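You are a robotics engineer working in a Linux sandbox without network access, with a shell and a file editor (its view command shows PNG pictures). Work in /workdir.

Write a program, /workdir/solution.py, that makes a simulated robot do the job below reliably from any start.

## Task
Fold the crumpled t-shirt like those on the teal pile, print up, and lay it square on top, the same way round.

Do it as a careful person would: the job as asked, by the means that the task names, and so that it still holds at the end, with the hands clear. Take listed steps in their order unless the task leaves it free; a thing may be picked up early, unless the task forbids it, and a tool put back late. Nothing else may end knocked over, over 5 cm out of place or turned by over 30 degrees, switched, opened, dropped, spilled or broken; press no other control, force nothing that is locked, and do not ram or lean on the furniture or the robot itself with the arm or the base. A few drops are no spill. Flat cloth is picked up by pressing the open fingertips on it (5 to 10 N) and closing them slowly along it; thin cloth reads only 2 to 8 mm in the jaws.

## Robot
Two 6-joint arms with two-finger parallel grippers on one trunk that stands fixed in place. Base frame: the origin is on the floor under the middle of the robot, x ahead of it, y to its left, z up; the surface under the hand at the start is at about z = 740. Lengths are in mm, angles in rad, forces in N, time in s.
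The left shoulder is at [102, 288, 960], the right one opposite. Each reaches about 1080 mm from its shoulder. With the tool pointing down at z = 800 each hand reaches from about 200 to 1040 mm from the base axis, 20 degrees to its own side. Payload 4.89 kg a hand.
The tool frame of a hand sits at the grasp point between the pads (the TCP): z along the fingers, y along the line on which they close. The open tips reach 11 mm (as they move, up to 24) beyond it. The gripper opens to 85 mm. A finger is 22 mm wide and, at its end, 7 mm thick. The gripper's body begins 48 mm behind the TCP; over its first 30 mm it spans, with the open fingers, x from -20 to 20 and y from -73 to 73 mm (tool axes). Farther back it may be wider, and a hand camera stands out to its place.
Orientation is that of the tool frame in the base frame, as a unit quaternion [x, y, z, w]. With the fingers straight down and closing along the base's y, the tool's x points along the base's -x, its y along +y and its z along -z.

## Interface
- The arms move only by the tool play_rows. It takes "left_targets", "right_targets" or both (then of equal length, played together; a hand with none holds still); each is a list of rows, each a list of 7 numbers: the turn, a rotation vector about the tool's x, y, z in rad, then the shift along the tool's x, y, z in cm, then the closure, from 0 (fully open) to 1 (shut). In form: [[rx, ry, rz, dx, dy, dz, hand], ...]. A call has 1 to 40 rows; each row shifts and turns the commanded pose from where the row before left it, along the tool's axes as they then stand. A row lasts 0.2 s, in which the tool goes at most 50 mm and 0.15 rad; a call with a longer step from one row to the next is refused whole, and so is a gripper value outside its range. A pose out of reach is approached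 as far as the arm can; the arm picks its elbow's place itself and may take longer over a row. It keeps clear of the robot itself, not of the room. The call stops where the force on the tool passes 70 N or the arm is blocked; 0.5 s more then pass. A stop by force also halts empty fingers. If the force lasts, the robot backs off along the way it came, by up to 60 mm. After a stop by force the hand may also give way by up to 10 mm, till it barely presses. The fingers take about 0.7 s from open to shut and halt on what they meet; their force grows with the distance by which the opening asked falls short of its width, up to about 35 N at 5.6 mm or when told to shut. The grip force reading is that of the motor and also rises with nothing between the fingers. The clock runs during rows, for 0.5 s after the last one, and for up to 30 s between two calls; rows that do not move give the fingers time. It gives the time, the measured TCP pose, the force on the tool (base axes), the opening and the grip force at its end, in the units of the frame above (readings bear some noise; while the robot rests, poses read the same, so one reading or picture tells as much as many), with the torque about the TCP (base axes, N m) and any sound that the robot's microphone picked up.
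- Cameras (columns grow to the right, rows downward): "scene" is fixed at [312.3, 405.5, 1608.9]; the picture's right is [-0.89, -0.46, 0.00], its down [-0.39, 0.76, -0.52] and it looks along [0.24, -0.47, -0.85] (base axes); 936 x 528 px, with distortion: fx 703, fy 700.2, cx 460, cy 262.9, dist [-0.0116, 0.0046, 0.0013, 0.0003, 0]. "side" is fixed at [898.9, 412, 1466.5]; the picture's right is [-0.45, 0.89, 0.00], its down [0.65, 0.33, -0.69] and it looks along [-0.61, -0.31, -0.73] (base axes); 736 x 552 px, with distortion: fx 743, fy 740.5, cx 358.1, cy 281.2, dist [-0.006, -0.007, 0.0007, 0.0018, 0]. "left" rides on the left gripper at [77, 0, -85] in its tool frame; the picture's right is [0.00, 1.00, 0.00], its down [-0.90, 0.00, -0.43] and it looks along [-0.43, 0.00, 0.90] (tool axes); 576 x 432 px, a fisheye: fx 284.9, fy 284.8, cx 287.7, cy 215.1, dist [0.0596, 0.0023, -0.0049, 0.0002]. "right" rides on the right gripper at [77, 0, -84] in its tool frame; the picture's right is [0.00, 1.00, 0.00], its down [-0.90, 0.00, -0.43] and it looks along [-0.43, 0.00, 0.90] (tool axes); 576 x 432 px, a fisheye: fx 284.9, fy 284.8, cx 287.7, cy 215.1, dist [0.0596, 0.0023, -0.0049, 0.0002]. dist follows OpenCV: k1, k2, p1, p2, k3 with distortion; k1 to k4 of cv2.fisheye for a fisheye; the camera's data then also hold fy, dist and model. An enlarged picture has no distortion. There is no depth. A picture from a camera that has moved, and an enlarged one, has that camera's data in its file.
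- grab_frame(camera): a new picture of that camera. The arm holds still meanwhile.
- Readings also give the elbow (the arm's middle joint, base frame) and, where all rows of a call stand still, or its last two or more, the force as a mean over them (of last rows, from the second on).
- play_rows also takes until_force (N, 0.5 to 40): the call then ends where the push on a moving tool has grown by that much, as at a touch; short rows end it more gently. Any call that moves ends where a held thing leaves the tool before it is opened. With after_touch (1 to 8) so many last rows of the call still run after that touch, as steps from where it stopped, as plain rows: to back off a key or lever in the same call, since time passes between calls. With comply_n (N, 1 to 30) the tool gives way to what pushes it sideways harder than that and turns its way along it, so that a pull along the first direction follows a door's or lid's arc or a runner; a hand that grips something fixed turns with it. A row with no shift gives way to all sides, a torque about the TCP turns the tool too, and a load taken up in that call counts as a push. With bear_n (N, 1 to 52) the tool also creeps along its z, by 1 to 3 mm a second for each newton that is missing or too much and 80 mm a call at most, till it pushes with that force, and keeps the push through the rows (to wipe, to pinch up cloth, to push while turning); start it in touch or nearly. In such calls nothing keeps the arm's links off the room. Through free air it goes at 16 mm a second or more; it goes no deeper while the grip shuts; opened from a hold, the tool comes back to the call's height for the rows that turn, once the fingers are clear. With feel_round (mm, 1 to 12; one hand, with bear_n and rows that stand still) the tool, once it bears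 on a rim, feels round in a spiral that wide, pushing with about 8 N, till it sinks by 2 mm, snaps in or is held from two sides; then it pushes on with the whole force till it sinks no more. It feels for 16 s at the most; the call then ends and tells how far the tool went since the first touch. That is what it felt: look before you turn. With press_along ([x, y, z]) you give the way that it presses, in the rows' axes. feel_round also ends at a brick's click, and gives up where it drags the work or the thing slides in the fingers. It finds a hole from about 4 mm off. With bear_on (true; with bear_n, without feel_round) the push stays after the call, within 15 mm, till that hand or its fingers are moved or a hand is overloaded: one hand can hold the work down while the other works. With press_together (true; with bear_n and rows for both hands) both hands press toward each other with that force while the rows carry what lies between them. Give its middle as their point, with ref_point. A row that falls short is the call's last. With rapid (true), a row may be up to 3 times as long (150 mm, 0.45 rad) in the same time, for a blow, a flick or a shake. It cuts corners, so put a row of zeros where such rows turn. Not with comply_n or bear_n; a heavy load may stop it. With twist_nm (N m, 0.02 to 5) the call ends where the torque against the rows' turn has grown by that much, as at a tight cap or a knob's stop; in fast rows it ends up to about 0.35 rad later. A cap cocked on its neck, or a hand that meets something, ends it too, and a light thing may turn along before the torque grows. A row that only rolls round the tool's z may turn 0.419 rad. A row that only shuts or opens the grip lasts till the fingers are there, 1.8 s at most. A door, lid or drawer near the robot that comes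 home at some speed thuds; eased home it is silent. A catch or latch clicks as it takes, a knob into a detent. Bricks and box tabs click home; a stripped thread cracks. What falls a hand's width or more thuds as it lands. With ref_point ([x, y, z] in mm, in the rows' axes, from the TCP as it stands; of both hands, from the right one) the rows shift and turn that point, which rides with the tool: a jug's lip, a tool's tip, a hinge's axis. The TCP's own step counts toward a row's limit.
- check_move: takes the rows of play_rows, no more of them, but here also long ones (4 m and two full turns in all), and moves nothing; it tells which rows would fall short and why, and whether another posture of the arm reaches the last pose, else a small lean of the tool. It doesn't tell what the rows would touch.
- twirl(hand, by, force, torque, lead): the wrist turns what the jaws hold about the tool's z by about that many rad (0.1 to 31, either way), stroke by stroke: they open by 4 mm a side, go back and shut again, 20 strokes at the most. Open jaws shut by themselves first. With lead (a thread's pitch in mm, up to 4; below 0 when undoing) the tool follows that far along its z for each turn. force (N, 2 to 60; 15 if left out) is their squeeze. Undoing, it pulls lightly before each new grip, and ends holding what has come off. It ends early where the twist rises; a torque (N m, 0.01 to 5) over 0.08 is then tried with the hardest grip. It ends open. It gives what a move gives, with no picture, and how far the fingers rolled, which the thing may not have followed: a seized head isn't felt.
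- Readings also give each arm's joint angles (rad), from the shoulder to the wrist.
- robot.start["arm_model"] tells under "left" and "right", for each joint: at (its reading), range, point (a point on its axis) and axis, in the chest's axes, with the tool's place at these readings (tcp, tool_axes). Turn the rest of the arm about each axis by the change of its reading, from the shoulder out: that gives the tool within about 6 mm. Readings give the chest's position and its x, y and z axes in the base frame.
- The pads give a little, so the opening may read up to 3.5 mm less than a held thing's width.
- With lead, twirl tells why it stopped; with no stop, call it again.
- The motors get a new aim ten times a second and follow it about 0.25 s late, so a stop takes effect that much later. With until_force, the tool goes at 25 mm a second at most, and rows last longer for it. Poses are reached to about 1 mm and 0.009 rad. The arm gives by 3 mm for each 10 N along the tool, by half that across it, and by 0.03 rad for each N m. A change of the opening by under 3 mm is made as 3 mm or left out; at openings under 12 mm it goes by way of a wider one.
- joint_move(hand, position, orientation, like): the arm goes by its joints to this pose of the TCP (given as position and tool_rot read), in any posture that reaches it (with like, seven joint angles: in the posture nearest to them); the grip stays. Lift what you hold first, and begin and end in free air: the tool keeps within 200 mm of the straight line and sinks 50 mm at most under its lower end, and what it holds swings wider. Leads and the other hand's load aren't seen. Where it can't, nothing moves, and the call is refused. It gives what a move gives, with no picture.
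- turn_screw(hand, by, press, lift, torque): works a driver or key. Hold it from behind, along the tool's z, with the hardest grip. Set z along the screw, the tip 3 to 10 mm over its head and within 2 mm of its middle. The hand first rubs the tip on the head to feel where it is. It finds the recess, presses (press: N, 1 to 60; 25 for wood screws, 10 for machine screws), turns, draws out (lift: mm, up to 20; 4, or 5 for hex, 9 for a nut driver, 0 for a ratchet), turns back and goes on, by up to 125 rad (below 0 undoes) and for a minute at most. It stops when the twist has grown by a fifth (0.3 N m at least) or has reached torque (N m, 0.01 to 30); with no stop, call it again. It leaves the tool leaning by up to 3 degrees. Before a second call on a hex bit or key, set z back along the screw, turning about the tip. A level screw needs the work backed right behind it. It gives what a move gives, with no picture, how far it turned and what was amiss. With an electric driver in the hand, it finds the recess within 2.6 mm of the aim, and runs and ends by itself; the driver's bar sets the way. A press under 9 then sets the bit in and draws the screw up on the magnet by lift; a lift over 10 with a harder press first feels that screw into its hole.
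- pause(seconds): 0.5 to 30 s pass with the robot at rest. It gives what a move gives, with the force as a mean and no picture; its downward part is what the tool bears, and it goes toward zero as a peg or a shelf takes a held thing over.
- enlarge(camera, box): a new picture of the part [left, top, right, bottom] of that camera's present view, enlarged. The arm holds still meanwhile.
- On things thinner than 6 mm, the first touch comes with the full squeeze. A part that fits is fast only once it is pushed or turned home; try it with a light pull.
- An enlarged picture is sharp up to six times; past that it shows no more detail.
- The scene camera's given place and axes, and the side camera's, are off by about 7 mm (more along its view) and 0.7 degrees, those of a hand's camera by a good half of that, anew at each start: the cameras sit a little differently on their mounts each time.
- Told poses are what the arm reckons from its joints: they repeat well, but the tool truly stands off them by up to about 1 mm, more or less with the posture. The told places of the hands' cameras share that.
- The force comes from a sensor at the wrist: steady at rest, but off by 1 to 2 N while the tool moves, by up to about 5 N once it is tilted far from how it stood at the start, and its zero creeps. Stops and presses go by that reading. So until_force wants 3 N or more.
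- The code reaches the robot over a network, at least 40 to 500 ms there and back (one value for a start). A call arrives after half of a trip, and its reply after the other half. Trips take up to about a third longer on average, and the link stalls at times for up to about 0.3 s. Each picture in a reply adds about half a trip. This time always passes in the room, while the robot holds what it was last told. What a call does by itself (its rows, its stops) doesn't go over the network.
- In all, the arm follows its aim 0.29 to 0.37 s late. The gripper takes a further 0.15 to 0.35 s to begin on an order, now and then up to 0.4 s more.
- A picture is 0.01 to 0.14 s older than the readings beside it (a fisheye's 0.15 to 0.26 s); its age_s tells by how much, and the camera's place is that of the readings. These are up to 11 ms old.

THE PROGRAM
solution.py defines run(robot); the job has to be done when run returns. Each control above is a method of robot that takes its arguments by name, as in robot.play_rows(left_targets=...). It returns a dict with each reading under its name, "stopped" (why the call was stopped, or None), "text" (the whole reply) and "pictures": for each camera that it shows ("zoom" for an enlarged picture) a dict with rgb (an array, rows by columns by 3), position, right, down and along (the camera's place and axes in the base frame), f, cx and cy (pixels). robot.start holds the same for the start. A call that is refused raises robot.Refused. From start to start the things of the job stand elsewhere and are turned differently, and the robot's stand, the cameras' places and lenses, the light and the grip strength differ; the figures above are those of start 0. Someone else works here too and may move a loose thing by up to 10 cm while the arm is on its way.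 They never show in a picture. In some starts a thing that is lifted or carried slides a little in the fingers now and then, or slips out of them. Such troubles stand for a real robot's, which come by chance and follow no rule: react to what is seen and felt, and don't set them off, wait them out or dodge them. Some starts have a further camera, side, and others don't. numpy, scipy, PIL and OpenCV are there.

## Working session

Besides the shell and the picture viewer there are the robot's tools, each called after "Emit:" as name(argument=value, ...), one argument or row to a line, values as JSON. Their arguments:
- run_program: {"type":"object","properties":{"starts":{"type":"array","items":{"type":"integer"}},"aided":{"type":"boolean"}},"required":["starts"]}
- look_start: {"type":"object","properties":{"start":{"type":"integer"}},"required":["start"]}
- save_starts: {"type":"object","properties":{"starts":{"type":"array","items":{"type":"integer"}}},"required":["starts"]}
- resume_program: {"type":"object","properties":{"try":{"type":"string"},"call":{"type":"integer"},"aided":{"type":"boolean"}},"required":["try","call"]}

Start 0 reads:
clock: 0.0
left_position: [472.6, 409.8, 1102.1]
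left_tool_rot: [0.0, 1.0, 0.0, 0.0]
left_contact_force: [0.0, 0.0, 0.0]
left_ft_torque: [0.0, 0.0, 0.0]
left_finger_gap: 85.1
left_grip_force: 0.0
left_joint angles: [-0.305, -0.239, 0.0, 1.883, 1.644, 1.571, -0.307]
left_elbow: [-33.8, 383.1, 1373.0]
right_position: [560.7, -14.2, 1073.8]
right_tool_rot: [0.0, 1.0, 0.0, 0.0]
right_contact_force: [0.0, 0.0, 0.0]
right_ft_torque: [0.0, 0.0, 0.0]
right_finger_gap: 85.1
right_grip_force: 0.0
right_joint angles: [0.471, 0.339, 0.0, 1.349, 1.688, 1.571, 0.471]
right_elbow: [181.9, -350.1, 1361.1]
chest position: [-0.1, -0.0, 960.1]
chest axes: [[1.0, 0.0, 0.0], [0.0, 1.0, 0.0], [0.0, 0.0, 1.0]]
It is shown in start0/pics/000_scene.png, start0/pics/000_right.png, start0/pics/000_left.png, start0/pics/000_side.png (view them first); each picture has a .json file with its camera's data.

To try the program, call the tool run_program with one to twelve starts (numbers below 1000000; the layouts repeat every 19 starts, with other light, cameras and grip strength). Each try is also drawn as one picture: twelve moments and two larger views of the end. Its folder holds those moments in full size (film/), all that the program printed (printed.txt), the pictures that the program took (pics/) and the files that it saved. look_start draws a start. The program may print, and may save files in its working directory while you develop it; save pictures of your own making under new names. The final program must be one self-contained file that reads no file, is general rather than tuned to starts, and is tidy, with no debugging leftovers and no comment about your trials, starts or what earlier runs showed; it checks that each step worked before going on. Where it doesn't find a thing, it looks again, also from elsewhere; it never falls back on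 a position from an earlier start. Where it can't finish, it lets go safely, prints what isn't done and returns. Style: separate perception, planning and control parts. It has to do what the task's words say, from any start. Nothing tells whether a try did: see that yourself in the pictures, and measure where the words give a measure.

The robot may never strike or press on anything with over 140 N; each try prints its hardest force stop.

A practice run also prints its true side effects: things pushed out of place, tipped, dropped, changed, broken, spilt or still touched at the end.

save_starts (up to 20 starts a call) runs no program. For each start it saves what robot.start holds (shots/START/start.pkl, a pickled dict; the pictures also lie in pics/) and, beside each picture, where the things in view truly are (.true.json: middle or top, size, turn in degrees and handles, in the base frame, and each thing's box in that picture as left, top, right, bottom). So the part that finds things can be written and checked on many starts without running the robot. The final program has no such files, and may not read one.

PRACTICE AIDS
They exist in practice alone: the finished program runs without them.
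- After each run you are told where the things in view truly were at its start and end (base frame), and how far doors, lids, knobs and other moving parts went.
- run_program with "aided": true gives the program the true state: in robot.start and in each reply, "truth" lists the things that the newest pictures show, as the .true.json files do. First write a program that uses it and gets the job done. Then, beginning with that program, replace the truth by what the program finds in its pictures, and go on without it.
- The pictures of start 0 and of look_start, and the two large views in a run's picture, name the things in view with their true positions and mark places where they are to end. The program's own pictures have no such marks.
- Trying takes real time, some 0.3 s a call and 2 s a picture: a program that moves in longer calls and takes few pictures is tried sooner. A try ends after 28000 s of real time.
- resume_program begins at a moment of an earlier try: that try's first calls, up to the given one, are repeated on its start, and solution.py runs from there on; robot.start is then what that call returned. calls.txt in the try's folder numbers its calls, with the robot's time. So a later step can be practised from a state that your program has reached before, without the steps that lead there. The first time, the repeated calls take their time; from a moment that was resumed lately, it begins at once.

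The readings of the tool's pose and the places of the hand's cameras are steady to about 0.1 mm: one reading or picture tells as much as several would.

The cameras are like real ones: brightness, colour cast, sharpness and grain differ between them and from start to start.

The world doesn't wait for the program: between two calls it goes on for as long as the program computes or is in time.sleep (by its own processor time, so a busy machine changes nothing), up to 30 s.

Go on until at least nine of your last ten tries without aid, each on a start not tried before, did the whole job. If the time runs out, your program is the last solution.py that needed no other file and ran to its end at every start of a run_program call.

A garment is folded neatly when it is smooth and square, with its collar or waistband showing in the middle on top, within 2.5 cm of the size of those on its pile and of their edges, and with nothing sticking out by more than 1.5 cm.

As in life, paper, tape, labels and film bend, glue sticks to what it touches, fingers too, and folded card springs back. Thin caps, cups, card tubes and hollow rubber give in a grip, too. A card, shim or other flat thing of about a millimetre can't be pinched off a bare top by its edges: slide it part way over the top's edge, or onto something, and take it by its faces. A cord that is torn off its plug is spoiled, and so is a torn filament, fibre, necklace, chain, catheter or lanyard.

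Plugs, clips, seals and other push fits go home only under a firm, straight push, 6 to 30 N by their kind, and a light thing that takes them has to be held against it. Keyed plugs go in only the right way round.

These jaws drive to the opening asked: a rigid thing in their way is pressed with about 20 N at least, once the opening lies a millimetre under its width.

```bash
cd /workdir; ls -laR . | head -50; nproc; free -g; python3 -c "import numpy, scipy, cv2, PIL; print(numpy.__version__, scipy.__version__, cv2.__version__, PIL.__version__)"; python3 --version; pip list 2>/dev/null
```

```text
.:
total 16
drwxr-xr-x  4 agent agent 4096 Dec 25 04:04 .
drwxr-xr-x 22 root  root  4096 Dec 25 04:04 ..
drwxr-xr-x  2 agent agent 4096 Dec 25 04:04 pics
drwxr-xr-x  3 agent agent 4096 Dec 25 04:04 start0

./pics:
total 8
drwxr-xr-x 2 agent agent 4096 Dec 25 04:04 .
drwxr-xr-x 4 agent agent 4096 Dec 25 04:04 ..

./start0:
total 12
drwxr-xr-x 3 agent agent 4096 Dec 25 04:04 .
drwxr-xr-x 4 agent agent 4096 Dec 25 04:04 ..
drwxr-xr-x 2 agent agent 4096 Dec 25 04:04 pics

./start0/pics:
total 1584
drwxr-xr-x 2 agent agent   4096 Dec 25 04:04 .
drwxr-xr-x 3 agent agent   4096 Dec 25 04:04 ..
-rw-r--r-- 1 agent agent    271 Jan  1  1970 000_left.json
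-rw-r--r-- 1 agent agent 267340 Jan  1  1970 000_left.png
-rw-r--r-- 1 agent agent    271 Jan  1  1970 000_right.json
-rw-r--r-- 1 agent agent 331499 Jan  1  1970 000_right.png
-rw-r--r-- 1 agent agent    275 Jan  1  1970 000_scene.json
-rw-r--r-- 1 agent agent 582919 Jan  1  1970 000_scene.png
-rw-r--r-- 1 agent agent    272 Jan  1  1970 000_side.json
-rw-r--r-- 1 agent agent 405967 Jan  1  1970 000_side.png
2
               total        used        free      shared  buff/cache   available
Mem:               3           0           3           0           0           3
Swap:              0           0           0
2.3.5 1.16.1 4.12.0 12.3.0
Python 3.13.15
```

View /workdir/start0/pics/000_scene.png

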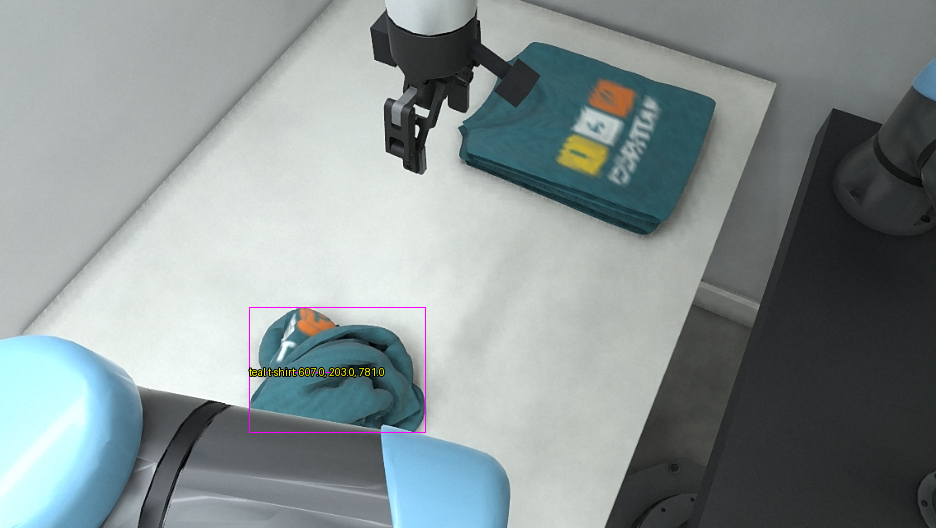

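View /workdir/start0/pics/000_side.png

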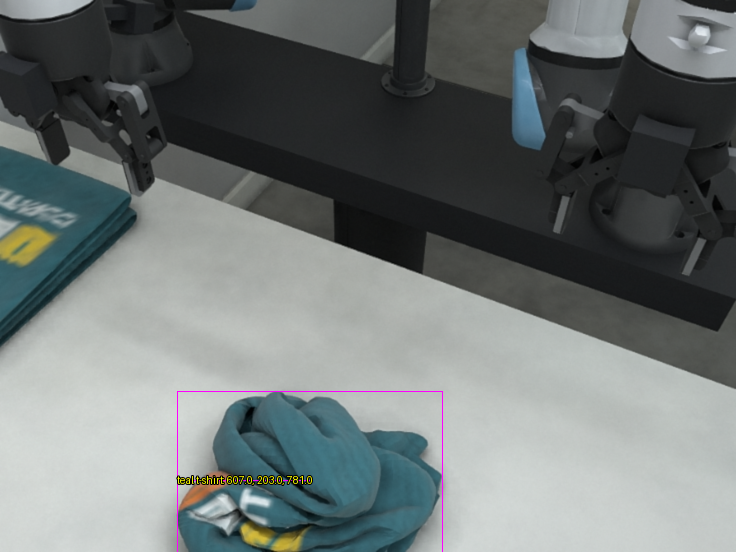

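View /workdir/start0/pics/000_left.png

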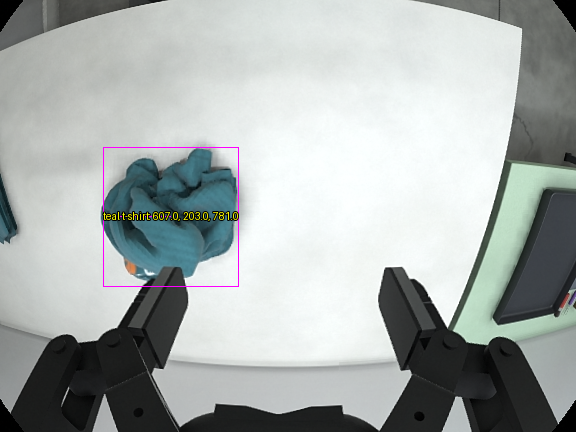

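View /workdir/start0/pics/000_right.png

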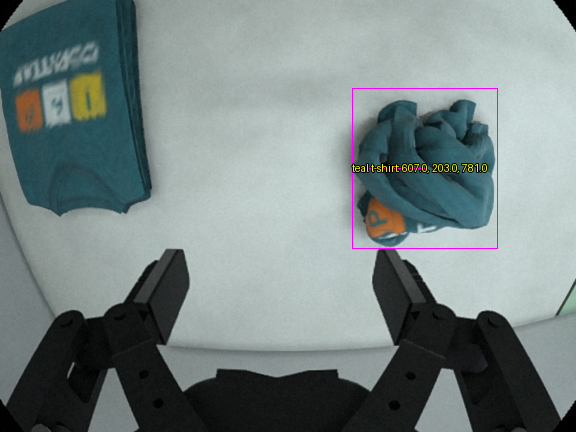

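Emit:
save_starts(
  starts=[0,1,2,3,4,5,6,7,8,9,10,11,12,13,14,15,16,17,18],
)

```text
shots/0: start.pkl, pics/000_scene.true.json, pics/000_right.true.json, pics/000_left.true.json, pics/000_side.true.json
shots/1: start.pkl, pics/000_scene.true.json, pics/000_right.true.json, pics/000_left.true.json, pics/000_side.true.json
shots/2: start.pkl, pics/000_scene.true.json, pics/000_right.true.json, pics/000_left.true.json, pics/000_side.true.json
shots/3: start.pkl, pics/000_scene.true.json, pics/000_right.true.json, pics/000_left.true.json, pics/000_side.true.json
shots/4: start.pkl, pics/000_scene.true.json, pics/000_right.true.json, pics/000_left.true.json, pics/000_side.true.json
shots/5: start.pkl, pics/000_scene.true.json, pics/000_right.true.json, pics/000_left.true.json, pics/000_side.true.json
shots/6: start.pkl, pics/000_scene.true.json, pics/000_right.true.json, pics/000_left.true.json, pics/000_side.true.json
shots/7: start.pkl, pics/000_scene.true.json, pics/000_right.true.json, pics/000_left.true.json, pics/000_side.true.json
shots/8: start.pkl, pics/000_scene.true.json, pics/000_right.true.json, pics/000_left.true.json, pics/000_side.true.json
shots/9: start.pkl, pics/000_scene.true.json, pics/000_right.true.json, pics/000_left.true.json, pics/000_side.true.json
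shots/10: start.pkl, pics/000_scene.true.json, pics/000_right.true.json, pics/000_left.true.json, pics/000_side.true.json
shots/11: start.pkl, pics/000_scene.true.json, pics/000_right.true.json, pics/000_left.true.json, pics/000_side.true.json
shots/12: start.pkl, pics/000_scene.true.json, pics/000_right.true.json, pics/000_left.true.json, pics/000_side.true.json
shots/13: start.pkl, pics/000_scene.true.json, pics/000_right.true.json, pics/000_left.true.json, pics/000_side.true.json
shots/14: start.pkl, pics/000_scene.true.json, pics/000_right.true.json, pics/000_left.true.json, pics/000_side.true.json
shots/15: start.pkl, pics/000_scene.true.json, pics/000_right.true.json, pics/000_left.true.json, pics/000_side.true.json
shots/16: start.pkl, pics/000_scene.true.json, pics/000_right.true.json, pics/000_left.true.json, pics/000_side.true.json
shots/17: start.pkl, pics/000_scene.true.json, pics/000_right.true.json, pics/000_left.true.json, pics/000_side.true.json
shots/18: start.pkl, pics/000_scene.true.json, pics/000_right.true.json, pics/000_left.true.json, pics/000_side.true.json
```

```bash
cd /workdir; cat start0/pics/*.json
```

```text
{"position": [395.2, 409.2, 1187.4], "right": [-0.0004, 1.0, -0.0007], "down": [0.9029, 0.0007, 0.4299], "along": [0.4299, -0.0004, -0.9029], "f": 284.9, "cx": 287.7, "cy": 215.1, "fy": 284.8, "dist": [0.0596, 0.0023, -0.0049, 0.0002], "model": "fisheye", "age_s": 0.224}{"position": [482.9, -13.8, 1157.6], "right": [-0.0006, 1.0, -0.0005], "down": [0.9023, 0.0007, 0.4312], "along": [0.4312, -0.0002, -0.9023], "f": 284.9, "cx": 287.7, "cy": 215.1, "fy": 284.8, "dist": [0.0596, 0.0023, -0.0049, 0.0002], "model": "fisheye", "age_s": 0.229}{"position": [312.3, 405.5, 1608.9], "right": [-0.8896, -0.4567, 0.0], "down": [-0.3889, 0.7576, -0.5242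], "along": [0.2394, -0.4664, -0.8516], "f": 703.0, "cx": 460.0, "cy": 262.9, "fy": 700.2, "dist": [-0.0116, 0.0046, 0.0013, 0.0003, 0], "model": "radial", "age_s": 0.047}{"position": [898.9, 412.0, 1466.5], "right": [-0.4529, 0.8916, 0.0], "down": [0.6484, 0.3294, -0.6863], "along": [-0.6119, -0.3108, -0.7273], "f": 743.0, "cx": 358.1, "cy": 281.2, "fy": 740.5, "dist": [-0.006, -0.007, 0.0007, 0.0018, 0], "model": "radial", "age_s": 0.04}
```

```bash
cd /workdir; ls shots/0 shots/0/pics; cat shots/0/pics/*.true.json; python3 -c "
import pickle, numpy as np
s=pickle.load(open('shots/0/start.pkl','rb'))
for k,v in s.items():
    if k=='pictures':
        for c,p in v.items():
            print(c,{a:(b.shape if hasattr(b,'shape') and b.ndim>1 else b) for a,b in p.items()})
    else: print(k,v)
"
mkdir -p v
python3 -c "
import pickle, numpy as np, cv2
for cam in ['scene','left','right']:
  ims=[]
  for i in range(19):
    s=pickle.load(open(f'shots/{i}/start.pkl','rb'))
    im=s['pictures'][cam]['rgb'][:,:,::-1]
    im=cv2.resize(im,(480,360 if cam!='scene' else 270),interpolation=cv2.INTER_AREA).copy()
    cv2.putText(im,str(i),(5,25),0,0.8,(0,0,255),2)
    ims.append(im)
  ims.append(ims[0]*0)
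  cv2.imwrite(f'v/all_{cam}.png',np.vstack([np.hstack(ims[r*4:r*4+4]) for r in range(5)]))
for i in range(19):
    s=pickle.load(open(f'shots/{i}/start.pkl','rb'))
    print(i,s['left_position'],s['right_position'],s['chest position'],{c:(p['rgb'].shape[:2],np.round(p['position']).tolist(),p['f']) for c,p in s['pictures'].items()})
    print(open(f'shots/{i}/pics/000_left.true.json').read())
"
```

```text
shots/0:
pics
start.pkl

shots/0/pics:
000_left.json
000_left.png
000_left.true.json
000_right.json
000_right.png
000_right.true.json
000_scene.json
000_scene.png
000_scene.true.json
000_side.json
000_side.png
000_side.true.json
{"time_s": 0.0, "things": [{"name": "teal t-shirt", "centre": [607.0, 203.0, 781.0], "corners": [[490.0, 290.0, 752.0], [556.0, 101.0, 769.0], [739.0, 153.0, 742.0], [653.0, 313.0, 747.0]], "top_z": 881.0, "own_corners": [[494.0, 290.0, 742.0], [614.0, 220.0, 741.0], [500.0, 159.0, 743.0], [569.0, 300.0, 741.0]], "lies_open": 0.13, "neck": [736.0, 146.0, 749.0], "box": [103, 147, 238, 286]}]}{"time_s": 0.0, "things": [{"name": "teal t-shirt", "centre": [607.0, 203.0, 781.0], "corners": [[490.0, 290.0, 752.0], [556.0, 101.0, 769.0], [739.0, 153.0, 742.0], [653.0, 313.0, 747.0]], "top_z": 881.0, "own_corners": [[494.0, 290.0, 742.0], [614.0, 220.0, 741.0], [500.0, 159.0, 743.0], [569.0, 300.0, 741.0]], "lies_open": 0.13, "neck": [736.0, 146.0, 749.0], "box": [352, 88, 497, 248]}]}{"time_s": 0.0, "things": [{"name": "teal t-shirt", "centre": [607.0, 203.0, 781.0], "corners": [[490.0, 290.0, 752.0], [556.0, 101.0, 769.0], [739.0, 153.0, 742.0], [653.0, 313.0, 747.0]], "top_z": 881.0, "own_corners": [[494.0, 290.0, 742.0], [614.0, 220.0, 741.0], [500.0, 159.0, 743.0], [569.0, 300.0, 741.0]], "lies_open": 0.13, "neck": [736.0, 146.0, 749.0], "box": [249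, 307, 425, 432]}]}{"time_s": 0.0, "things": [{"name": "teal t-shirt", "centre": [607.0, 203.0, 781.0], "corners": [[490.0, 290.0, 752.0], [556.0, 101.0, 769.0], [739.0, 153.0, 742.0], [653.0, 313.0, 747.0]], "top_z": 881.0, "own_corners": [[494.0, 290.0, 742.0], [614.0, 220.0, 741.0], [500.0, 159.0, 743.0], [569.0, 300.0, 741.0]], "lies_open": 0.13, "neck": [736.0, 146.0, 749.0], "box": [177, 391, 442, 564]}]}stopped None
text clock: 0.0
left_position: [472.6, 409.8, 1102.1]
left_tool_rot: [0.0, 1.0, 0.0, 0.0]
left_contact_force: [0.0, 0.0, 0.0]
left_ft_torque: [0.0, 0.0, 0.0]
left_finger_gap: 85.1
left_grip_force: 0.0
left_joint angles: [-0.305, -0.239, 0.0, 1.883, 1.644, 1.571, -0.307]
left_elbow: [-33.8, 383.1, 1373.0]
right_position: [560.7, -14.2, 1073.8]
right_tool_rot: [0.0, 1.0, 0.0, 0.0]
right_contact_force: [0.0, 0.0, 0.0]
right_ft_torque: [0.0, 0.0, 0.0]
right_finger_gap: 85.1
right_grip_force: 0.0
right_joint angles: [0.471, 0.339, 0.0, 1.349, 1.688, 1.571, 0.471]
right_elbow: [181.9, -350.1, 1361.1]
chest position: [-0.1, -0.0, 960.1]
chest axes: [[1.0, 0.0, 0.0], [0.0, 1.0, 0.0], [0.0, 0.0, 1.0]]
clock 0.0
left_position [472.6, 409.8, 1102.1]
left_tool_rot [0.0, 1.0, 0.0, 0.0]
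left_contact_force [0.0, 0.0, 0.0]
left_ft_torque [0.0, 0.0, 0.0]
left_finger_gap 85.1
left_grip_force 0.0
left_joint angles [-0.305, -0.239, 0.0, 1.883, 1.644, 1.571, -0.307]
left_elbow [-33.8, 383.1, 1373.0]
right_position [560.7, -14.2, 1073.8]
right_tool_rot [0.0, 1.0, 0.0, 0.0]
right_contact_force [0.0, 0.0, 0.0]
right_ft_torque [0.0, 0.0, 0.0]
right_finger_gap 85.1
right_grip_force 0.0
right_joint angles [0.471, 0.339, 0.0, 1.349, 1.688, 1.571, 0.471]
right_elbow [181.9, -350.1, 1361.1]
chest position [-0.1, -0.0, 960.1]
chest axes [[1.0, 0.0, 0.0], [0.0, 1.0, 0.0], [0.0, 0.0, 1.0]]
scene {'position': array([ 312.3,  405.5, 1608.9]), 'right': array([-0.8896, -0.4567,  0.    ]), 'down': array([-0.3889,  0.7576, -0.5242]), 'along': array([ 0.2394, -0.4664, -0.8516]), 'f': 703.0, 'cx': 460.0, 'cy': 262.9, 'fy': 700.2, 'dist': array([-0.0116,  0.0046,  0.0013,  0.0003,  0.    ]), 'model': 'radial', 'age_s': 0.047, 'rgb': (528, 936, 3)}
right {'position': array([ 482.9,  -13.8, 1157.6]), 'right': array([-6.e-04,  1.e+00, -5.e-04]), 'down': array([9.023e-01, 7.000e-04, 4.312e-01]), 'along': array([ 4.312e-01, -2.000e-04, -9.023e-01]), 'f': 284.9, 'cx': 287.7, 'cy': 215.1, 'fy': 284.8, 'dist': array([ 0.0596,  0.0023, -0.0049,  0.0002]), 'model': 'fisheye', 'age_s': 0.229, 'rgb': (432, 576, 3)}
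left {'position': array([ 395.2,  409.2, 1187.4]), 'right': array([-4.e-04,  1.e+00, -7.e-04]), 'down': array([9.029e-01, 7.000e-04, 4.299e-01]), 'along': array([ 4.299e-01, -4.000e-04, -9.029e-01]), 'f': 284.9, 'cx': 287.7, 'cy': 215.1, 'fy': 284.8, 'dist': array([ 0.0596,  0.0023, -0.0049,  0.0002]), 'model': 'fisheye', 'age_s': 0.224, 'rgb': (432, 576, 3)}
side {'position': array([ 898.9,  412. , 1466.5]), 'right': array([-0.4529,  0.8916,  0.    ]), 'down': array([ 0.6484,  0.3294, -0.6863]), 'along': array([-0.6119, -0.3108, -0.7273]), 'f': 743.0, 'cx': 358.1, 'cy': 281.2, 'fy': 740.5, 'dist': array([-0.006 , -0.007 ,  0.0007,  0.0018,  0.    ]), 'model': 'radial', 'age_s': 0.04, 'rgb': (552, 736, 3)}
arm_model {'left': {'at': [-0.30613, -0.23876, 0.0, 1.88338, 1.64393, 1.5708, -0.30665], 'range': [[-2.96706, 2.96706], [-1.65806, 1.95477], [0.0, 0.0], [0.03491, 2.86234], [-1.15192, 4.76475], [-2.96706, 2.96706], [-3.05433, 3.05433]], 'point': [[60.0, 420.0, 0.0], [101.6, 288.4, 0.0], [101.6, 288.4, 0.0], [-33.7, 383.0, 412.9], [339.0, 500.8, 384.1], [377.3, 379.8, 384.1], [472.6, 409.9, 284.0]], 'axis': [[0.0, 0.0, -1.0], [-0.3014, 0.9535, 0.0], [0.0, 0.0, 0.0], [-0.3014, 0.9535, 0.0], [0.3014, -0.9535, 0.0], [0.9535, 0.3014, -0.0006], [0.0005, 0.0002, 1.0]], 'slides': [False, False, False, False, False, False, False], 'tcp': [472.5, 409.9, 142.0], 'tool_axes': [[-1.0, 0.0006, 0.0005], [0.0006, 1.0, -0.0002], [-0.0005, -0.0002, -1.0]]}, 'right': {'at': [0.47176, 0.33807, 0.0, 1.34862, 1.68721, 1.57097, 0.47211], 'range': [[-2.96706, 2.96706], [-1.65806, 1.95477], [0.0, 0.0], [0.03491, 2.86234], [-1.15192, 4.76475], [-2.96706, 2.96706], [-3.05433, 3.05433]], 'point': [[60.0, -420.0, 0.0], [-2.7, -297.1, 0.0], [-2.7, -297.1, 0.0], [182.4, -349.7, 401.0], [529.2, -172.8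, 355.6], [471.5, -59.6, 355.6], [560.6, -14.2, 255.7]], 'axis': [[0.0, 0.0, 1.0], [-0.4545, 0.8908, 0.0], [0.0, 0.0, 0.0], [-0.4545, 0.8908, 0.0], [0.4545, -0.8908, 0.0], [-0.8908, -0.4545, -0.0006], [0.0006, 0.0001, -1.0]], 'slides': [False, False, False, False, False, False, False], 'tcp': [560.7, -14.2, 113.7], 'tool_axes': [[-1.0, 0.0003, -0.0006], [0.0003, 1.0, 0.0001], [0.0006, 0.0001, -1.0]]}}
0 [472.6, 409.8, 1102.1] [560.7, -14.2, 1073.8] [-0.1, -0.0, 960.1] {'scene': ((528, 936), [312.0, 406.0, 1609.0], 703.0), 'right': ((432, 576), [483.0, -14.0, 1158.0], 284.9), 'left': ((432, 576), [395.0, 409.0, 1187.0], 284.9), 'side': ((552, 736), [899.0, 412.0, 1466.0], 743.0)}
{"time_s": 0.0, "things": [{"name": "teal t-shirt", "centre": [607.0, 203.0, 781.0], "corners": [[490.0, 290.0, 752.0], [556.0, 101.0, 769.0], [739.0, 153.0, 742.0], [653.0, 313.0, 747.0]], "top_z": 881.0, "own_corners": [[494.0, 290.0, 742.0], [614.0, 220.0, 741.0], [500.0, 159.0, 743.0], [569.0, 300.0, 741.0]], "lies_open": 0.13, "neck": [736.0, 146.0, 749.0], "box": [103, 147, 238, 286]}]}
1 [547.6, 119.8, 1041.2] [638.1, -309.9, 1029.9] [-0.1, 0.1, 960.1] {'scene': ((528, 936), [618.0, -183.0, 1635.0], 703.0), 'right': ((432, 576), [560.0, -309.0, 1114.0], 284.9), 'left': ((432, 576), [470.0, 119.0, 1127.0], 284.9), 'side': ((552, 736), [998.0, 337.0, 1301.0], 743.0)}
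{"time_s": 0.0, "things": [{"name": "teal t-shirt", "centre": [724.0, 5.0, 781.0], "corners": [[580.0, 23.0, 752.0], [729.0, -109.0, 770.0], [864.0, 26.0, 742.0], [710.0, 123.0, 747.0]], "top_z": 881.0, "own_corners": [[583.0, 25.0, 742.0], [721.0, 23.0, 741.0], [652.0, -85.0, 743.0], [643.0, 71.0, 741.0]], "lies_open": 0.13, "neck": [864.0, 18.0, 749.0], "box": [139, 166, 288, 331]}, {"name": "folded teal t-shirt", "centre": [652.0, -624.0, 769.0], "size": [286.0, 372.0, 20.0], "yaw": -89.0, "tilt": 0, "foot_top_z": [760.0, 779.0], "box": [-56, 112, 19, 283]}, {"name": "folded teal t-shirt", "centre": [669.0, -619.0, 749.0], "size": [286.0, 372.0, 20.0], "yaw": -91.0, "tilt": 0, "foot_top_z": [736.0, 762.0], "box": [-40, 117, 26, 280]}]}
2 [437.1, 445.0, 1036.7] [472.3, -40.8, 1114.4] [0.1, 0.0, 960.1] {'scene': ((528, 936), [297.0, 428.0, 1630.0], 703.0), 'right': ((432, 576), [395.0, -42.0, 1198.0], 284.9), 'left': ((432, 576), [361.0, 444.0, 1122.0], 284.9), 'side': ((552, 736), [859.0, -190.0, 1426.0], 743.0)}
{"time_s": 0.0, "things": [{"name": "teal t-shirt", "centre": [582.0, 185.0, 781.0], "corners": [[453.0, 254.0, 752.0], [546.0, 77.0, 769.0], [720.0, 156.0, 742.0], [610.0, 302.0, 747.0]], "top_z": 881.0, "own_corners": [[457.0, 255.0, 742.0], [586.0, 203.0, 741.0], [483.0, 127.0, 743.0], [529.0, 276.0, 741.0]], "lies_open": 0.13, "neck": [718.0, 149.0, 749.0], "box": [64, 160, 205, 316]}, {"name": "folded teal t-shirt", "centre": [502.0, -324.0, 769.0], "size": [286.0, 372.0, 20.0], "yaw": -89.0, "tilt": 0, "foot_top_z": [760.0, 779.0], "box": [-56, 97, 14, 273]}]}
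3 [489.0, 458.3, 1069.7] [560.5, 16.9, 1095.1] [-0.1, 0.1, 960.1] {'scene': ((528, 936), [463.0, 302.0, 1688.0], 703.0), 'right': ((432, 576), [484.0, 16.0, 1179.0], 284.9), 'left': ((432, 576), [413.0, 459.0, 1155.0], 284.9), 'side': ((552, 736), [237.0, -232.0, 1488.0], 743.0)}
{"time_s": 0.0, "things": [{"name": "teal t-shirt", "centre": [571.0, 191.0, 781.0], "corners": [[436.0, 246.0, 752.0], [546.0, 80.0, 769.0], [711.0, 176.0, 742.0], [588.0, 310.0, 747.0]], "top_z": 881.0, "own_corners": [[440.0, 248.0, 742.0], [573.0, 209.0, 741.0], [478.0, 123.0, 743.0], [510.0, 276.0, 741.0]], "lies_open": 0.13, "neck": [710.0, 169.0, 749.0], "box": [60, 113, 198, 281]}]}
4 [618.0, 311.3, 1122.8] [542.9, -139.7, 1100.0] [0.2, -0.0, 960.0] {'scene': ((528, 936), [359.0, 102.0, 1637.0], 703.0), 'right': ((432, 576), [467.0, -139.0, 1184.0], 284.9), 'left': ((432, 576), [541.0, 312.0, 1208.0], 284.9), 'side': ((552, 736), [899.0, -350.0, 1449.0], 743.0)}
{"time_s": 0.0, "things": [{"name": "teal t-shirt", "centre": [738.0, 65.0, 781.0], "corners": [[596.0, 101.0, 752.0], [729.0, -48.0, 769.0], [879.0, 69.0, 742.0], [751.0, 184.0, 751.0]], "top_z": 881.0, "own_corners": [[600.0, 103.0, 742.0], [737.0, 84.0, 741.0], [655.0, -15.0, 743.0], [665.0, 141.0, 741.0]], "lies_open": 0.13, "neck": [878.0, 62.0, 749.0], "box": [98, 123, 223, 275]}]}
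5 [526.7, 509.8, 1052.1] [559.9, 24.3, 1069.0] [-0.1, -0.0, 960.0] {'scene': ((528, 936), [294.0, 230.0, 1690.0], 703.0), 'right': ((432, 576), [484.0, 24.0, 1153.0], 284.9), 'left': ((432, 576), [450.0, 510.0, 1138.0], 284.9), 'side': ((552, 736), [844.0, 534.0, 1506.0], 743.0)}
{"time_s": 0.0, "things": [{"name": "teal t-shirt", "centre": [545.0, 225.0, 781.0], "corners": [[401.0, 249.0, 752.0], [545.0, 111.0, 769.0], [685.0, 241.0, 742.0], [535.0, 345.0, 747.0]], "top_z": 881.0, "own_corners": [[405.0, 252.0, 742.0], [543.0, 244.0, 741.0], [469.0, 138.0, 743.0], [466.0, 295.0, 741.0]], "lies_open": 0.13, "neck": [685.0, 234.0, 749.0], "box": [27, 54, 183, 251]}]}
6 [579.6, 471.9, 1037.1] [535.2, -166.5, 1086.1] [-0.1, 0.0, 960.1] {'scene': ((528, 936), [639.0, 122.0, 1745.0], 703.0), 'right': ((432, 576), [458.0, -167.0, 1170.0], 284.9), 'left': ((432, 576), [503.0, 471.0, 1123.0], 284.9), 'side': ((552, 736), [1007.0, 752.0, 1832.0], 743.0)}
{"time_s": 0.0, "things": [{"name": "teal t-shirt", "centre": [700.0, 162.0, 781.0], "corners": [[568.0, 224.0, 752.0], [670.0, 52.0, 769.0], [839.0, 140.0, 742.0], [723.0, 280.0, 747.0]], "top_z": 881.0, "own_corners": [[572.0, 225.0, 742.0], [703.0, 180.0, 741.0], [604.0, 99.0, 743.0], [643.0, 250.0, 741.0]], "lies_open": 0.13, "neck": [837.0, 133.0, 749.0], "box": [35, 140, 171, 305]}, {"name": "folded teal t-shirt", "centre": [652.0, -424.0, 769.0], "size": [286.0, 372.0, 20.0], "yaw": -89.0, "tilt": 0, "foot_top_z": [760.0, 779.0], "box": [-57, 168, -24, 272]}, {"name": "folded teal t-shirt", "centre": [669.0, -419.0, 749.0], "size": [286.0, 372.0, 20.0], "yaw": -91.0, "tilt": 0, "foot_top_z": [736.0, 762.0], "box": [-56, 138, -14, 270]}]}
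7 [668.2, 329.0, 1087.3] [578.5, -223.8, 1028.1] [0.1, -0.2, 959.9] {'scene': ((528, 936), [683.0, 104.0, 1704.0], 703.0), 'right': ((432, 576), [501.0, -224.0, 1112.0], 284.9), 'left': ((432, 576), [592.0, 329.0, 1173.0], 284.9), 'side': ((552, 736), [976.0, -426.0, 1454.0], 743.0)}
{"time_s": 0.0, "things": [{"name": "teal t-shirt", "centre": [765.0, 75.0, 781.0], "corners": [[627.0, 122.0, 752.0], [748.0, -37.0, 769.0], [906.0, 68.0, 742.0], [775.0, 195.0, 747.0]], "top_z": 881.0, "own_corners": [[631.0, 124.0, 742.0], [766.0, 94.0, 741.0], [677.0, 1.0, 743.0], [699.0, 156.0, 741.0]], "lies_open": 0.13, "neck": [905.0, 61.0, 749.0], "box": [72, 115, 209, 281]}, {"name": "folded teal t-shirt", "centre": [752.0, -524.0, 769.0], "size": [286.0, 372.0, 20.0], "yaw": -89.0, "tilt": 0, "foot_top_z": [760.0, 779.0], "box": [-57, 114, 4, 270]}, {"name": "folded teal t-shirt", "centre": [769.0, -519.0, 749.0], "size": [286.0, 372.0, 20.0], "yaw": -91.0, "tilt": 0, "foot_top_z": [736.0, 762.0], "box": [-50, 117, 10, 267]}]}
8 [567.8, 320.9, 1104.3] [534.4, -167.3, 1019.3] [-0.1, 0.2, 959.9] {'scene': ((528, 936), [871.0, -22.0, 1649.0], 703.0), 'right': ((432, 576), [457.0, -168.0, 1104.0], 284.9), 'left': ((432, 576), [491.0, 320.0, 1190.0], 284.9), 'side': ((552, 736), [874.0, 764.0, 1764.0], 743.0)}
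{"time_s": 0.0, "things": [{"name": "teal t-shirt", "centre": [764.0, 43.0, 781.0], "corners": [[653.0, 137.0, 752.0], [706.0, -56.0, 769.0], [893.0, -15.0, 742.0], [816.0, 150.0, 747.0]], "top_z": 881.0, "own_corners": [[657.0, 137.0, 742.0], [772.0, 59.0, 741.0], [655.0, 6.0, 743.0], [732.0, 143.0, 741.0]], "lies_open": 0.13, "neck": [889.0, -21.0, 749.0], "box": [76, 185, 203, 309]}, {"name": "folded teal t-shirt", "centre": [702.0, -474.0, 769.0], "size": [286.0, 372.0, 20.0], "yaw": -89.0, "tilt": 0, "foot_top_z": [760.0, 779.0], "box": [-56, 131, 24, 281]}, {"name": "folded teal t-shirt", "centre": [719.0, -469.0, 749.0], "size": [286.0, 372.0, 20.0], "yaw": -91.0, "tilt": 0, "foot_top_z": [736.0, 762.0], "box": [-26, 135, 30, 277]}]}
9 [648.5, 343.7, 1017.3] [610.4, -204.9, 1081.9] [0.0, -0.0, 960.0] {'scene': ((528, 936), [362.0, 196.0, 1724.0], 659.9), 'right': ((432, 576), [535.0, -206.0, 1166.0], 284.9), 'left': ((432, 576), [573.0, 345.0, 1103.0], 284.9), 'side': ((552, 736), [837.0, -185.0, 1591.0], 743.0)}
{"time_s": 0.0, "things": [{"name": "teal t-shirt", "centre": [441.0, 62.0, 781.0], "corners": [[330.0, 156.0, 752.0], [383.0, -36.0, 769.0], [569.0, 3.0, 742.0], [494.0, 169.0, 747.0]], "top_z": 881.0, "own_corners": [[334.0, 156.0, 742.0], [449.0, 78.0, 741.0], [331.0, 26.0, 743.0], [409.0, 162.0, 741.0]], "lies_open": 0.13, "neck": [566.0, -3.0, 749.0], "box": [-53, -116, 186, 136]}]}
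10 [671.0, 345.5, 1079.9] [590.8, -224.0, 1045.9] [0.1, -0.1, 959.9] {'scene': ((528, 936), [490.0, 142.0, 1705.0], 703.0), 'right': ((432, 576), [515.0, -224.0, 1130.0], 284.9), 'left': ((432, 576), [594.0, 346.0, 1165.0], 284.9), 'side': ((552, 736), [917.0, -436.0, 1437.0], 743.0)}
{"time_s": 0.0, "things": [{"name": "teal t-shirt", "centre": [735.0, 71.0, 781.0], "corners": [[591.0, 53.0, 752.0], [762.0, -40.0, 771.0], [865.0, 127.0, 742.0], [703.0, 187.0, 751.0]], "top_z": 881.0, "own_corners": [[593.0, 56.0, 742.0], [728.0, 88.0, 741.0], [688.0, -34.0, 743.0], [640.0, 115.0, 741.0]], "lies_open": 0.13, "neck": [867.0, 120.0, 749.0], "box": [63, 88, 198, 265]}, {"name": "folded teal t-shirt", "centre": [652.0, -524.0, 769.0], "size": [286.0, 372.0, 20.0], "yaw": -89.0, "tilt": 0, "foot_top_z": [760.0, 779.0], "box": [-58, 97, -9, 232]}, {"name": "folded teal t-shirt", "centre": [669.0, -519.0, 749.0], "size": [286.0, 372.0, 20.0], "yaw": -91.0, "tilt": 0, "foot_top_z": [736.0, 762.0], "box": [-58, 70, 4, 230]}]}
11 [605.2, 239.2, 1066.4] [520.6, -284.9, 1058.5] [-0.1, -0.2, 959.9] {'scene': ((528, 936), [732.0, 59.0, 1660.0], 703.0), 'right': ((432, 576), [443.0, -284.0, 1142.0], 284.9), 'left': ((432, 576), [528.0, 238.0, 1152.0], 284.9), 'side': ((552, 736), [935.0, -543.0, 1823.0], 743.0)}
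{"time_s": 0.0, "things": [{"name": "teal t-shirt", "centre": [678.0, 37.0, 781.0], "corners": [[548.0, 104.0, 752.0], [643.0, -71.0, 769.0], [816.0, 10.0, 742.0], [705.0, 154.0, 747.0]], "top_z": 881.0, "own_corners": [[552.0, 105.0, 742.0], [681.0, 55.0, 741.0], [579.0, -22.0, 743.0], [624.0, 127.0, 741.0]], "lies_open": 0.13, "neck": [814.0, 3.0, 749.0], "box": [87, 106, 236, 275]}, {"name": "folded teal t-shirt", "centre": [602.0, -574.0, 769.0], "size": [286.0, 372.0, 20.0], "yaw": -89.0, "tilt": 0, "foot_top_z": [760.0, 779.0], "box": [-58, 77, 5, 245]}, {"name": "folded teal t-shirt", "centre": [619.0, -569.0, 749.0], "size": [286.0, 372.0, 20.0], "yaw": -91.0, "tilt": 0, "foot_top_z": [736.0, 762.0], "box": [-58, 70, 15, 242]}]}
12 [548.7, 115.0, 1013.1] [652.1, -396.3, 1047.3] [-0.1, 0.1, 960.0] {'scene': ((528, 936), [191.0, -7.0, 1673.0], 648.4), 'right': ((432, 576), [574.0, -396.0, 1131.0], 284.9), 'left': ((432, 576), [472.0, 114.0, 1098.0], 284.9), 'side': ((552, 736), [225.0, -726.0, 1409.0], 743.0)}
{"time_s": 0.0, "things": [{"name": "teal t-shirt", "centre": [535.0, -89.0, 781.0], "corners": [[392.0, -61.0, 752.0], [532.0, -203.0, 769.0], [675.0, -77.0, 742.0], [541.0, 31.0, 751.0]], "top_z": 881.0, "own_corners": [[395.0, -59.0, 742.0], [533.0, -71.0, 741.0], [457.0, -174.0, 743.0], [458.0, -17.0, 741.0]], "lies_open": 0.13, "neck": [675.0, -84.0, 749.0], "box": [46, 26, 229, 246]}, {"name": "folded teal t-shirt", "centre": [452.0, -624.0, 769.0], "size": [286.0, 372.0, 20.0], "yaw": -89.0, "tilt": 0, "foot_top_z": [760.0, 779.0], "box": [-58, 86, -10, 218]}, {"name": "folded teal t-shirt", "centre": [469.0, -619.0, 749.0], "size": [286.0, 372.0, 20.0], "yaw": -91.0, "tilt": 0, "foot_top_z": [736.0, 762.0], "box": [-58, 49, 8, 214]}]}
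13 [554.3, 210.7, 1023.3] [622.2, -214.4, 1071.8] [0.1, 0.0, 959.9] {'scene': ((528, 936), [283.0, 46.0, 1659.0], 703.0), 'right': ((432, 576), [545.0, -215.0, 1156.0], 284.9), 'left': ((432, 576), [478.0, 210.0, 1109.0], 284.9), 'side': ((552, 736), [240.0, -569.0, 1351.0], 743.0)}
{"time_s": 0.0, "things": [{"name": "teal t-shirt", "centre": [623.0, 32.0, 781.0], "corners": [[479.0, 56.0, 752.0], [624.0, -82.0, 769.0], [763.0, 49.0, 742.0], [613.0, 152.0, 747.0]], "top_z": 881.0, "own_corners": [[483.0, 58.0, 742.0], [621.0, 50.0, 741.0], [548.0, -55.0, 743.0], [544.0, 101.0, 741.0]], "lies_open": 0.13, "neck": [763.0, 42.0, 749.0], "box": [81, 88, 245, 288]}]}
14 [474.4, -2.3, 1118.5] [465.7, -637.0, 1032.7] [-0.1, -0.1, 960.0] {'scene': ((528, 936), [742.0, -337.0, 1720.0], 703.0), 'right': ((432, 576), [389.0, -638.0, 1117.0], 284.9), 'left': ((432, 576), [398.0, -3.0, 1204.0], 284.9), 'side': ((552, 736), [868.0, 279.0, 1869.0], 743.0)}
{"time_s": 0.0, "things": [{"name": "teal t-shirt", "centre": [559.0, -394.0, 781.0], "corners": [[426.0, -336.0, 752.0], [532.0, -504.0, 769.0], [699.0, -412.0, 742.0], [591.0, -278.0, 751.0]], "top_z": 881.0, "own_corners": [[429.0, -334.0, 742.0], [562.0, -376.0, 741.0], [465.0, -460.0, 743.0], [500.0, -307.0, 741.0]], "lies_open": 0.13, "neck": [697.0, -419.0, 749.0], "box": [29, 113, 146, 257]}, {"name": "folded teal t-shirt", "centre": [552.0, -924.0, 769.0], "size": [286.0, 372.0, 20.0], "yaw": -89.0, "tilt": 0, "foot_top_z": [760.0, 779.0], "box": [-57, 110, 1, 255]}, {"name": "folded teal t-shirt", "centre": [569.0, -919.0, 749.0], "size": [286.0, 372.0, 20.0], "yaw": -91.0, "tilt": 0, "foot_top_z": [736.0, 762.0], "box": [-49, 114, 7, 253]}]}
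15 [567.1, 363.5, 1036.8] [545.5, -128.6, 1103.9] [-0.1, -0.1, 960.1] {'scene': ((528, 936), [194.0, -15.0, 1666.0], 703.0), 'right': ((432, 576), [468.0, -129.0, 1188.0], 284.9), 'left': ((432, 576), [491.0, 363.0, 1122.0], 284.9), 'side': ((552, 736), [863.0, 34.0, 1562.0], 705.2)}
{"time_s": 0.0, "things": [{"name": "teal t-shirt", "centre": [571.0, 1.0, 781.0], "corners": [[428.0, 29.0, 752.0], [568.0, -113.0, 770.0], [711.0, 13.0, 742.0], [577.0, 121.0, 751.0]], "top_z": 881.0, "own_corners": [[431.0, 31.0, 742.0], [569.0, 19.0, 741.0], [493.0, -84.0, 743.0], [494.0, 73.0, 741.0]], "lies_open": 0.13, "neck": [711.0, 6.0, 749.0], "box": [-15, 53, 134, 249]}]}
16 [550.2, 107.0, 1117.1] [623.3, -408.2, 1013.3] [0.2, 0.1, 960.1] {'scene': ((528, 936), [754.0, -47.0, 1704.0], 703.0), 'right': ((432, 576), [547.0, -407.0, 1097.0], 284.9), 'left': ((432, 576), [472.0, 108.0, 1202.0], 284.9), 'side': ((552, 736), [450.0, 468.0, 1353.0], 743.0)}
{"time_s": 0.0, "things": [{"name": "teal t-shirt", "centre": [783.0, -172.0, 781.0], "corners": [[639.0, -149.0, 752.0], [785.0, -286.0, 769.0], [923.0, -155.0, 742.0], [785.0, -52.0, 751.0]], "top_z": 881.0, "own_corners": [[643.0, -147.0, 742.0], [781.0, -154.0, 741.0], [708.0, -260.0, 743.0], [704.0, -103.0, 741.0]], "lies_open": 0.13, "neck": [923.0, -162.0, 749.0], "box": [93, 192, 209, 322]}, {"name": "folded teal t-shirt", "centre": [702.0, -674.0, 769.0], "size": [286.0, 372.0, 20.0], "yaw": -89.0, "tilt": 0, "foot_top_z": [760.0, 779.0], "box": [-56, 141, 34, 285]}, {"name": "folded teal t-shirt", "centre": [719.0, -669.0, 749.0], "size": [286.0, 372.0, 20.0], "yaw": -91.0, "tilt": 0, "foot_top_z": [736.0, 762.0], "box": [-13, 145, 39, 283]}]}
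17 [469.7, 557.5, 1117.8] [559.0, -42.9, 1068.5] [-0.1, -0.0, 960.0] {'scene': ((528, 936), [727.0, 235.0, 1694.0], 703.0), 'right': ((432, 576), [483.0, -43.0, 1152.0], 284.9), 'left': ((432, 576), [393.0, 559.0, 1203.0], 284.9), 'side': ((552, 736), [684.0, 831.0, 1443.0], 743.0)}
{"time_s": 0.0, "things": [{"name": "teal t-shirt", "centre": [596.0, 273.0, 781.0], "corners": [[451.0, 286.0, 752.0], [606.0, 160.0, 769.0], [735.0, 300.0, 742.0], [590.0, 393.0, 751.0]], "top_z": 881.0, "own_corners": [[455.0, 288.0, 742.0], [593.0, 291.0, 741.0], [528.0, 180.0, 743.0], [512.0, 336.0, 741.0]], "lies_open": 0.13, "neck": [735.0, 293.0, 749.0], "box": [83, 129, 202, 282]}, {"name": "folded teal t-shirt", "centre": [502.0, -324.0, 769.0], "size": [286.0, 372.0, 20.0], "yaw": -89.0, "tilt": 0, "foot_top_z": [760.0, 779.0], "box": [-58, 87, 10, 244]}, {"name": "folded teal t-shirt", "centre": [519.0, -319.0, 749.0], "size": [286.0, 372.0, 20.0], "yaw": -91.0, "tilt": 0, "foot_top_z": [736.0, 762.0], "box": [-47, 91, 16, 241]}]}
18 [573.0, 265.5, 1057.0] [571.2, -216.9, 1111.5] [0.1, -0.1, 960.0] {'scene': ((528, 936), [147.0, 102.0, 1671.0], 703.0), 'right': ((432, 576), [493.0, -217.0, 1196.0], 284.9), 'left': ((432, 576), [496.0, 264.0, 1142.0], 284.9), 'side': ((552, 736), [866.0, 365.0, 1477.0], 743.0)}
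{"time_s": 0.0, "things": [{"name": "teal t-shirt", "centre": [545.0, -18.0, 781.0], "corners": [[408.0, 30.0, 752.0], [527.0, -130.0, 770.0], [686.0, -26.0, 742.0], [556.0, 102.0, 747.0]], "top_z": 881.0, "own_corners": [[412.0, 32.0, 742.0], [546.0, 1.0, 741.0], [456.0, -91.0, 743.0], [480.0, 64.0, 741.0]], "lies_open": 0.13, "neck": [685.0, -33.0, 749.0], "box": [14, 22, 184, 220]}]}
```

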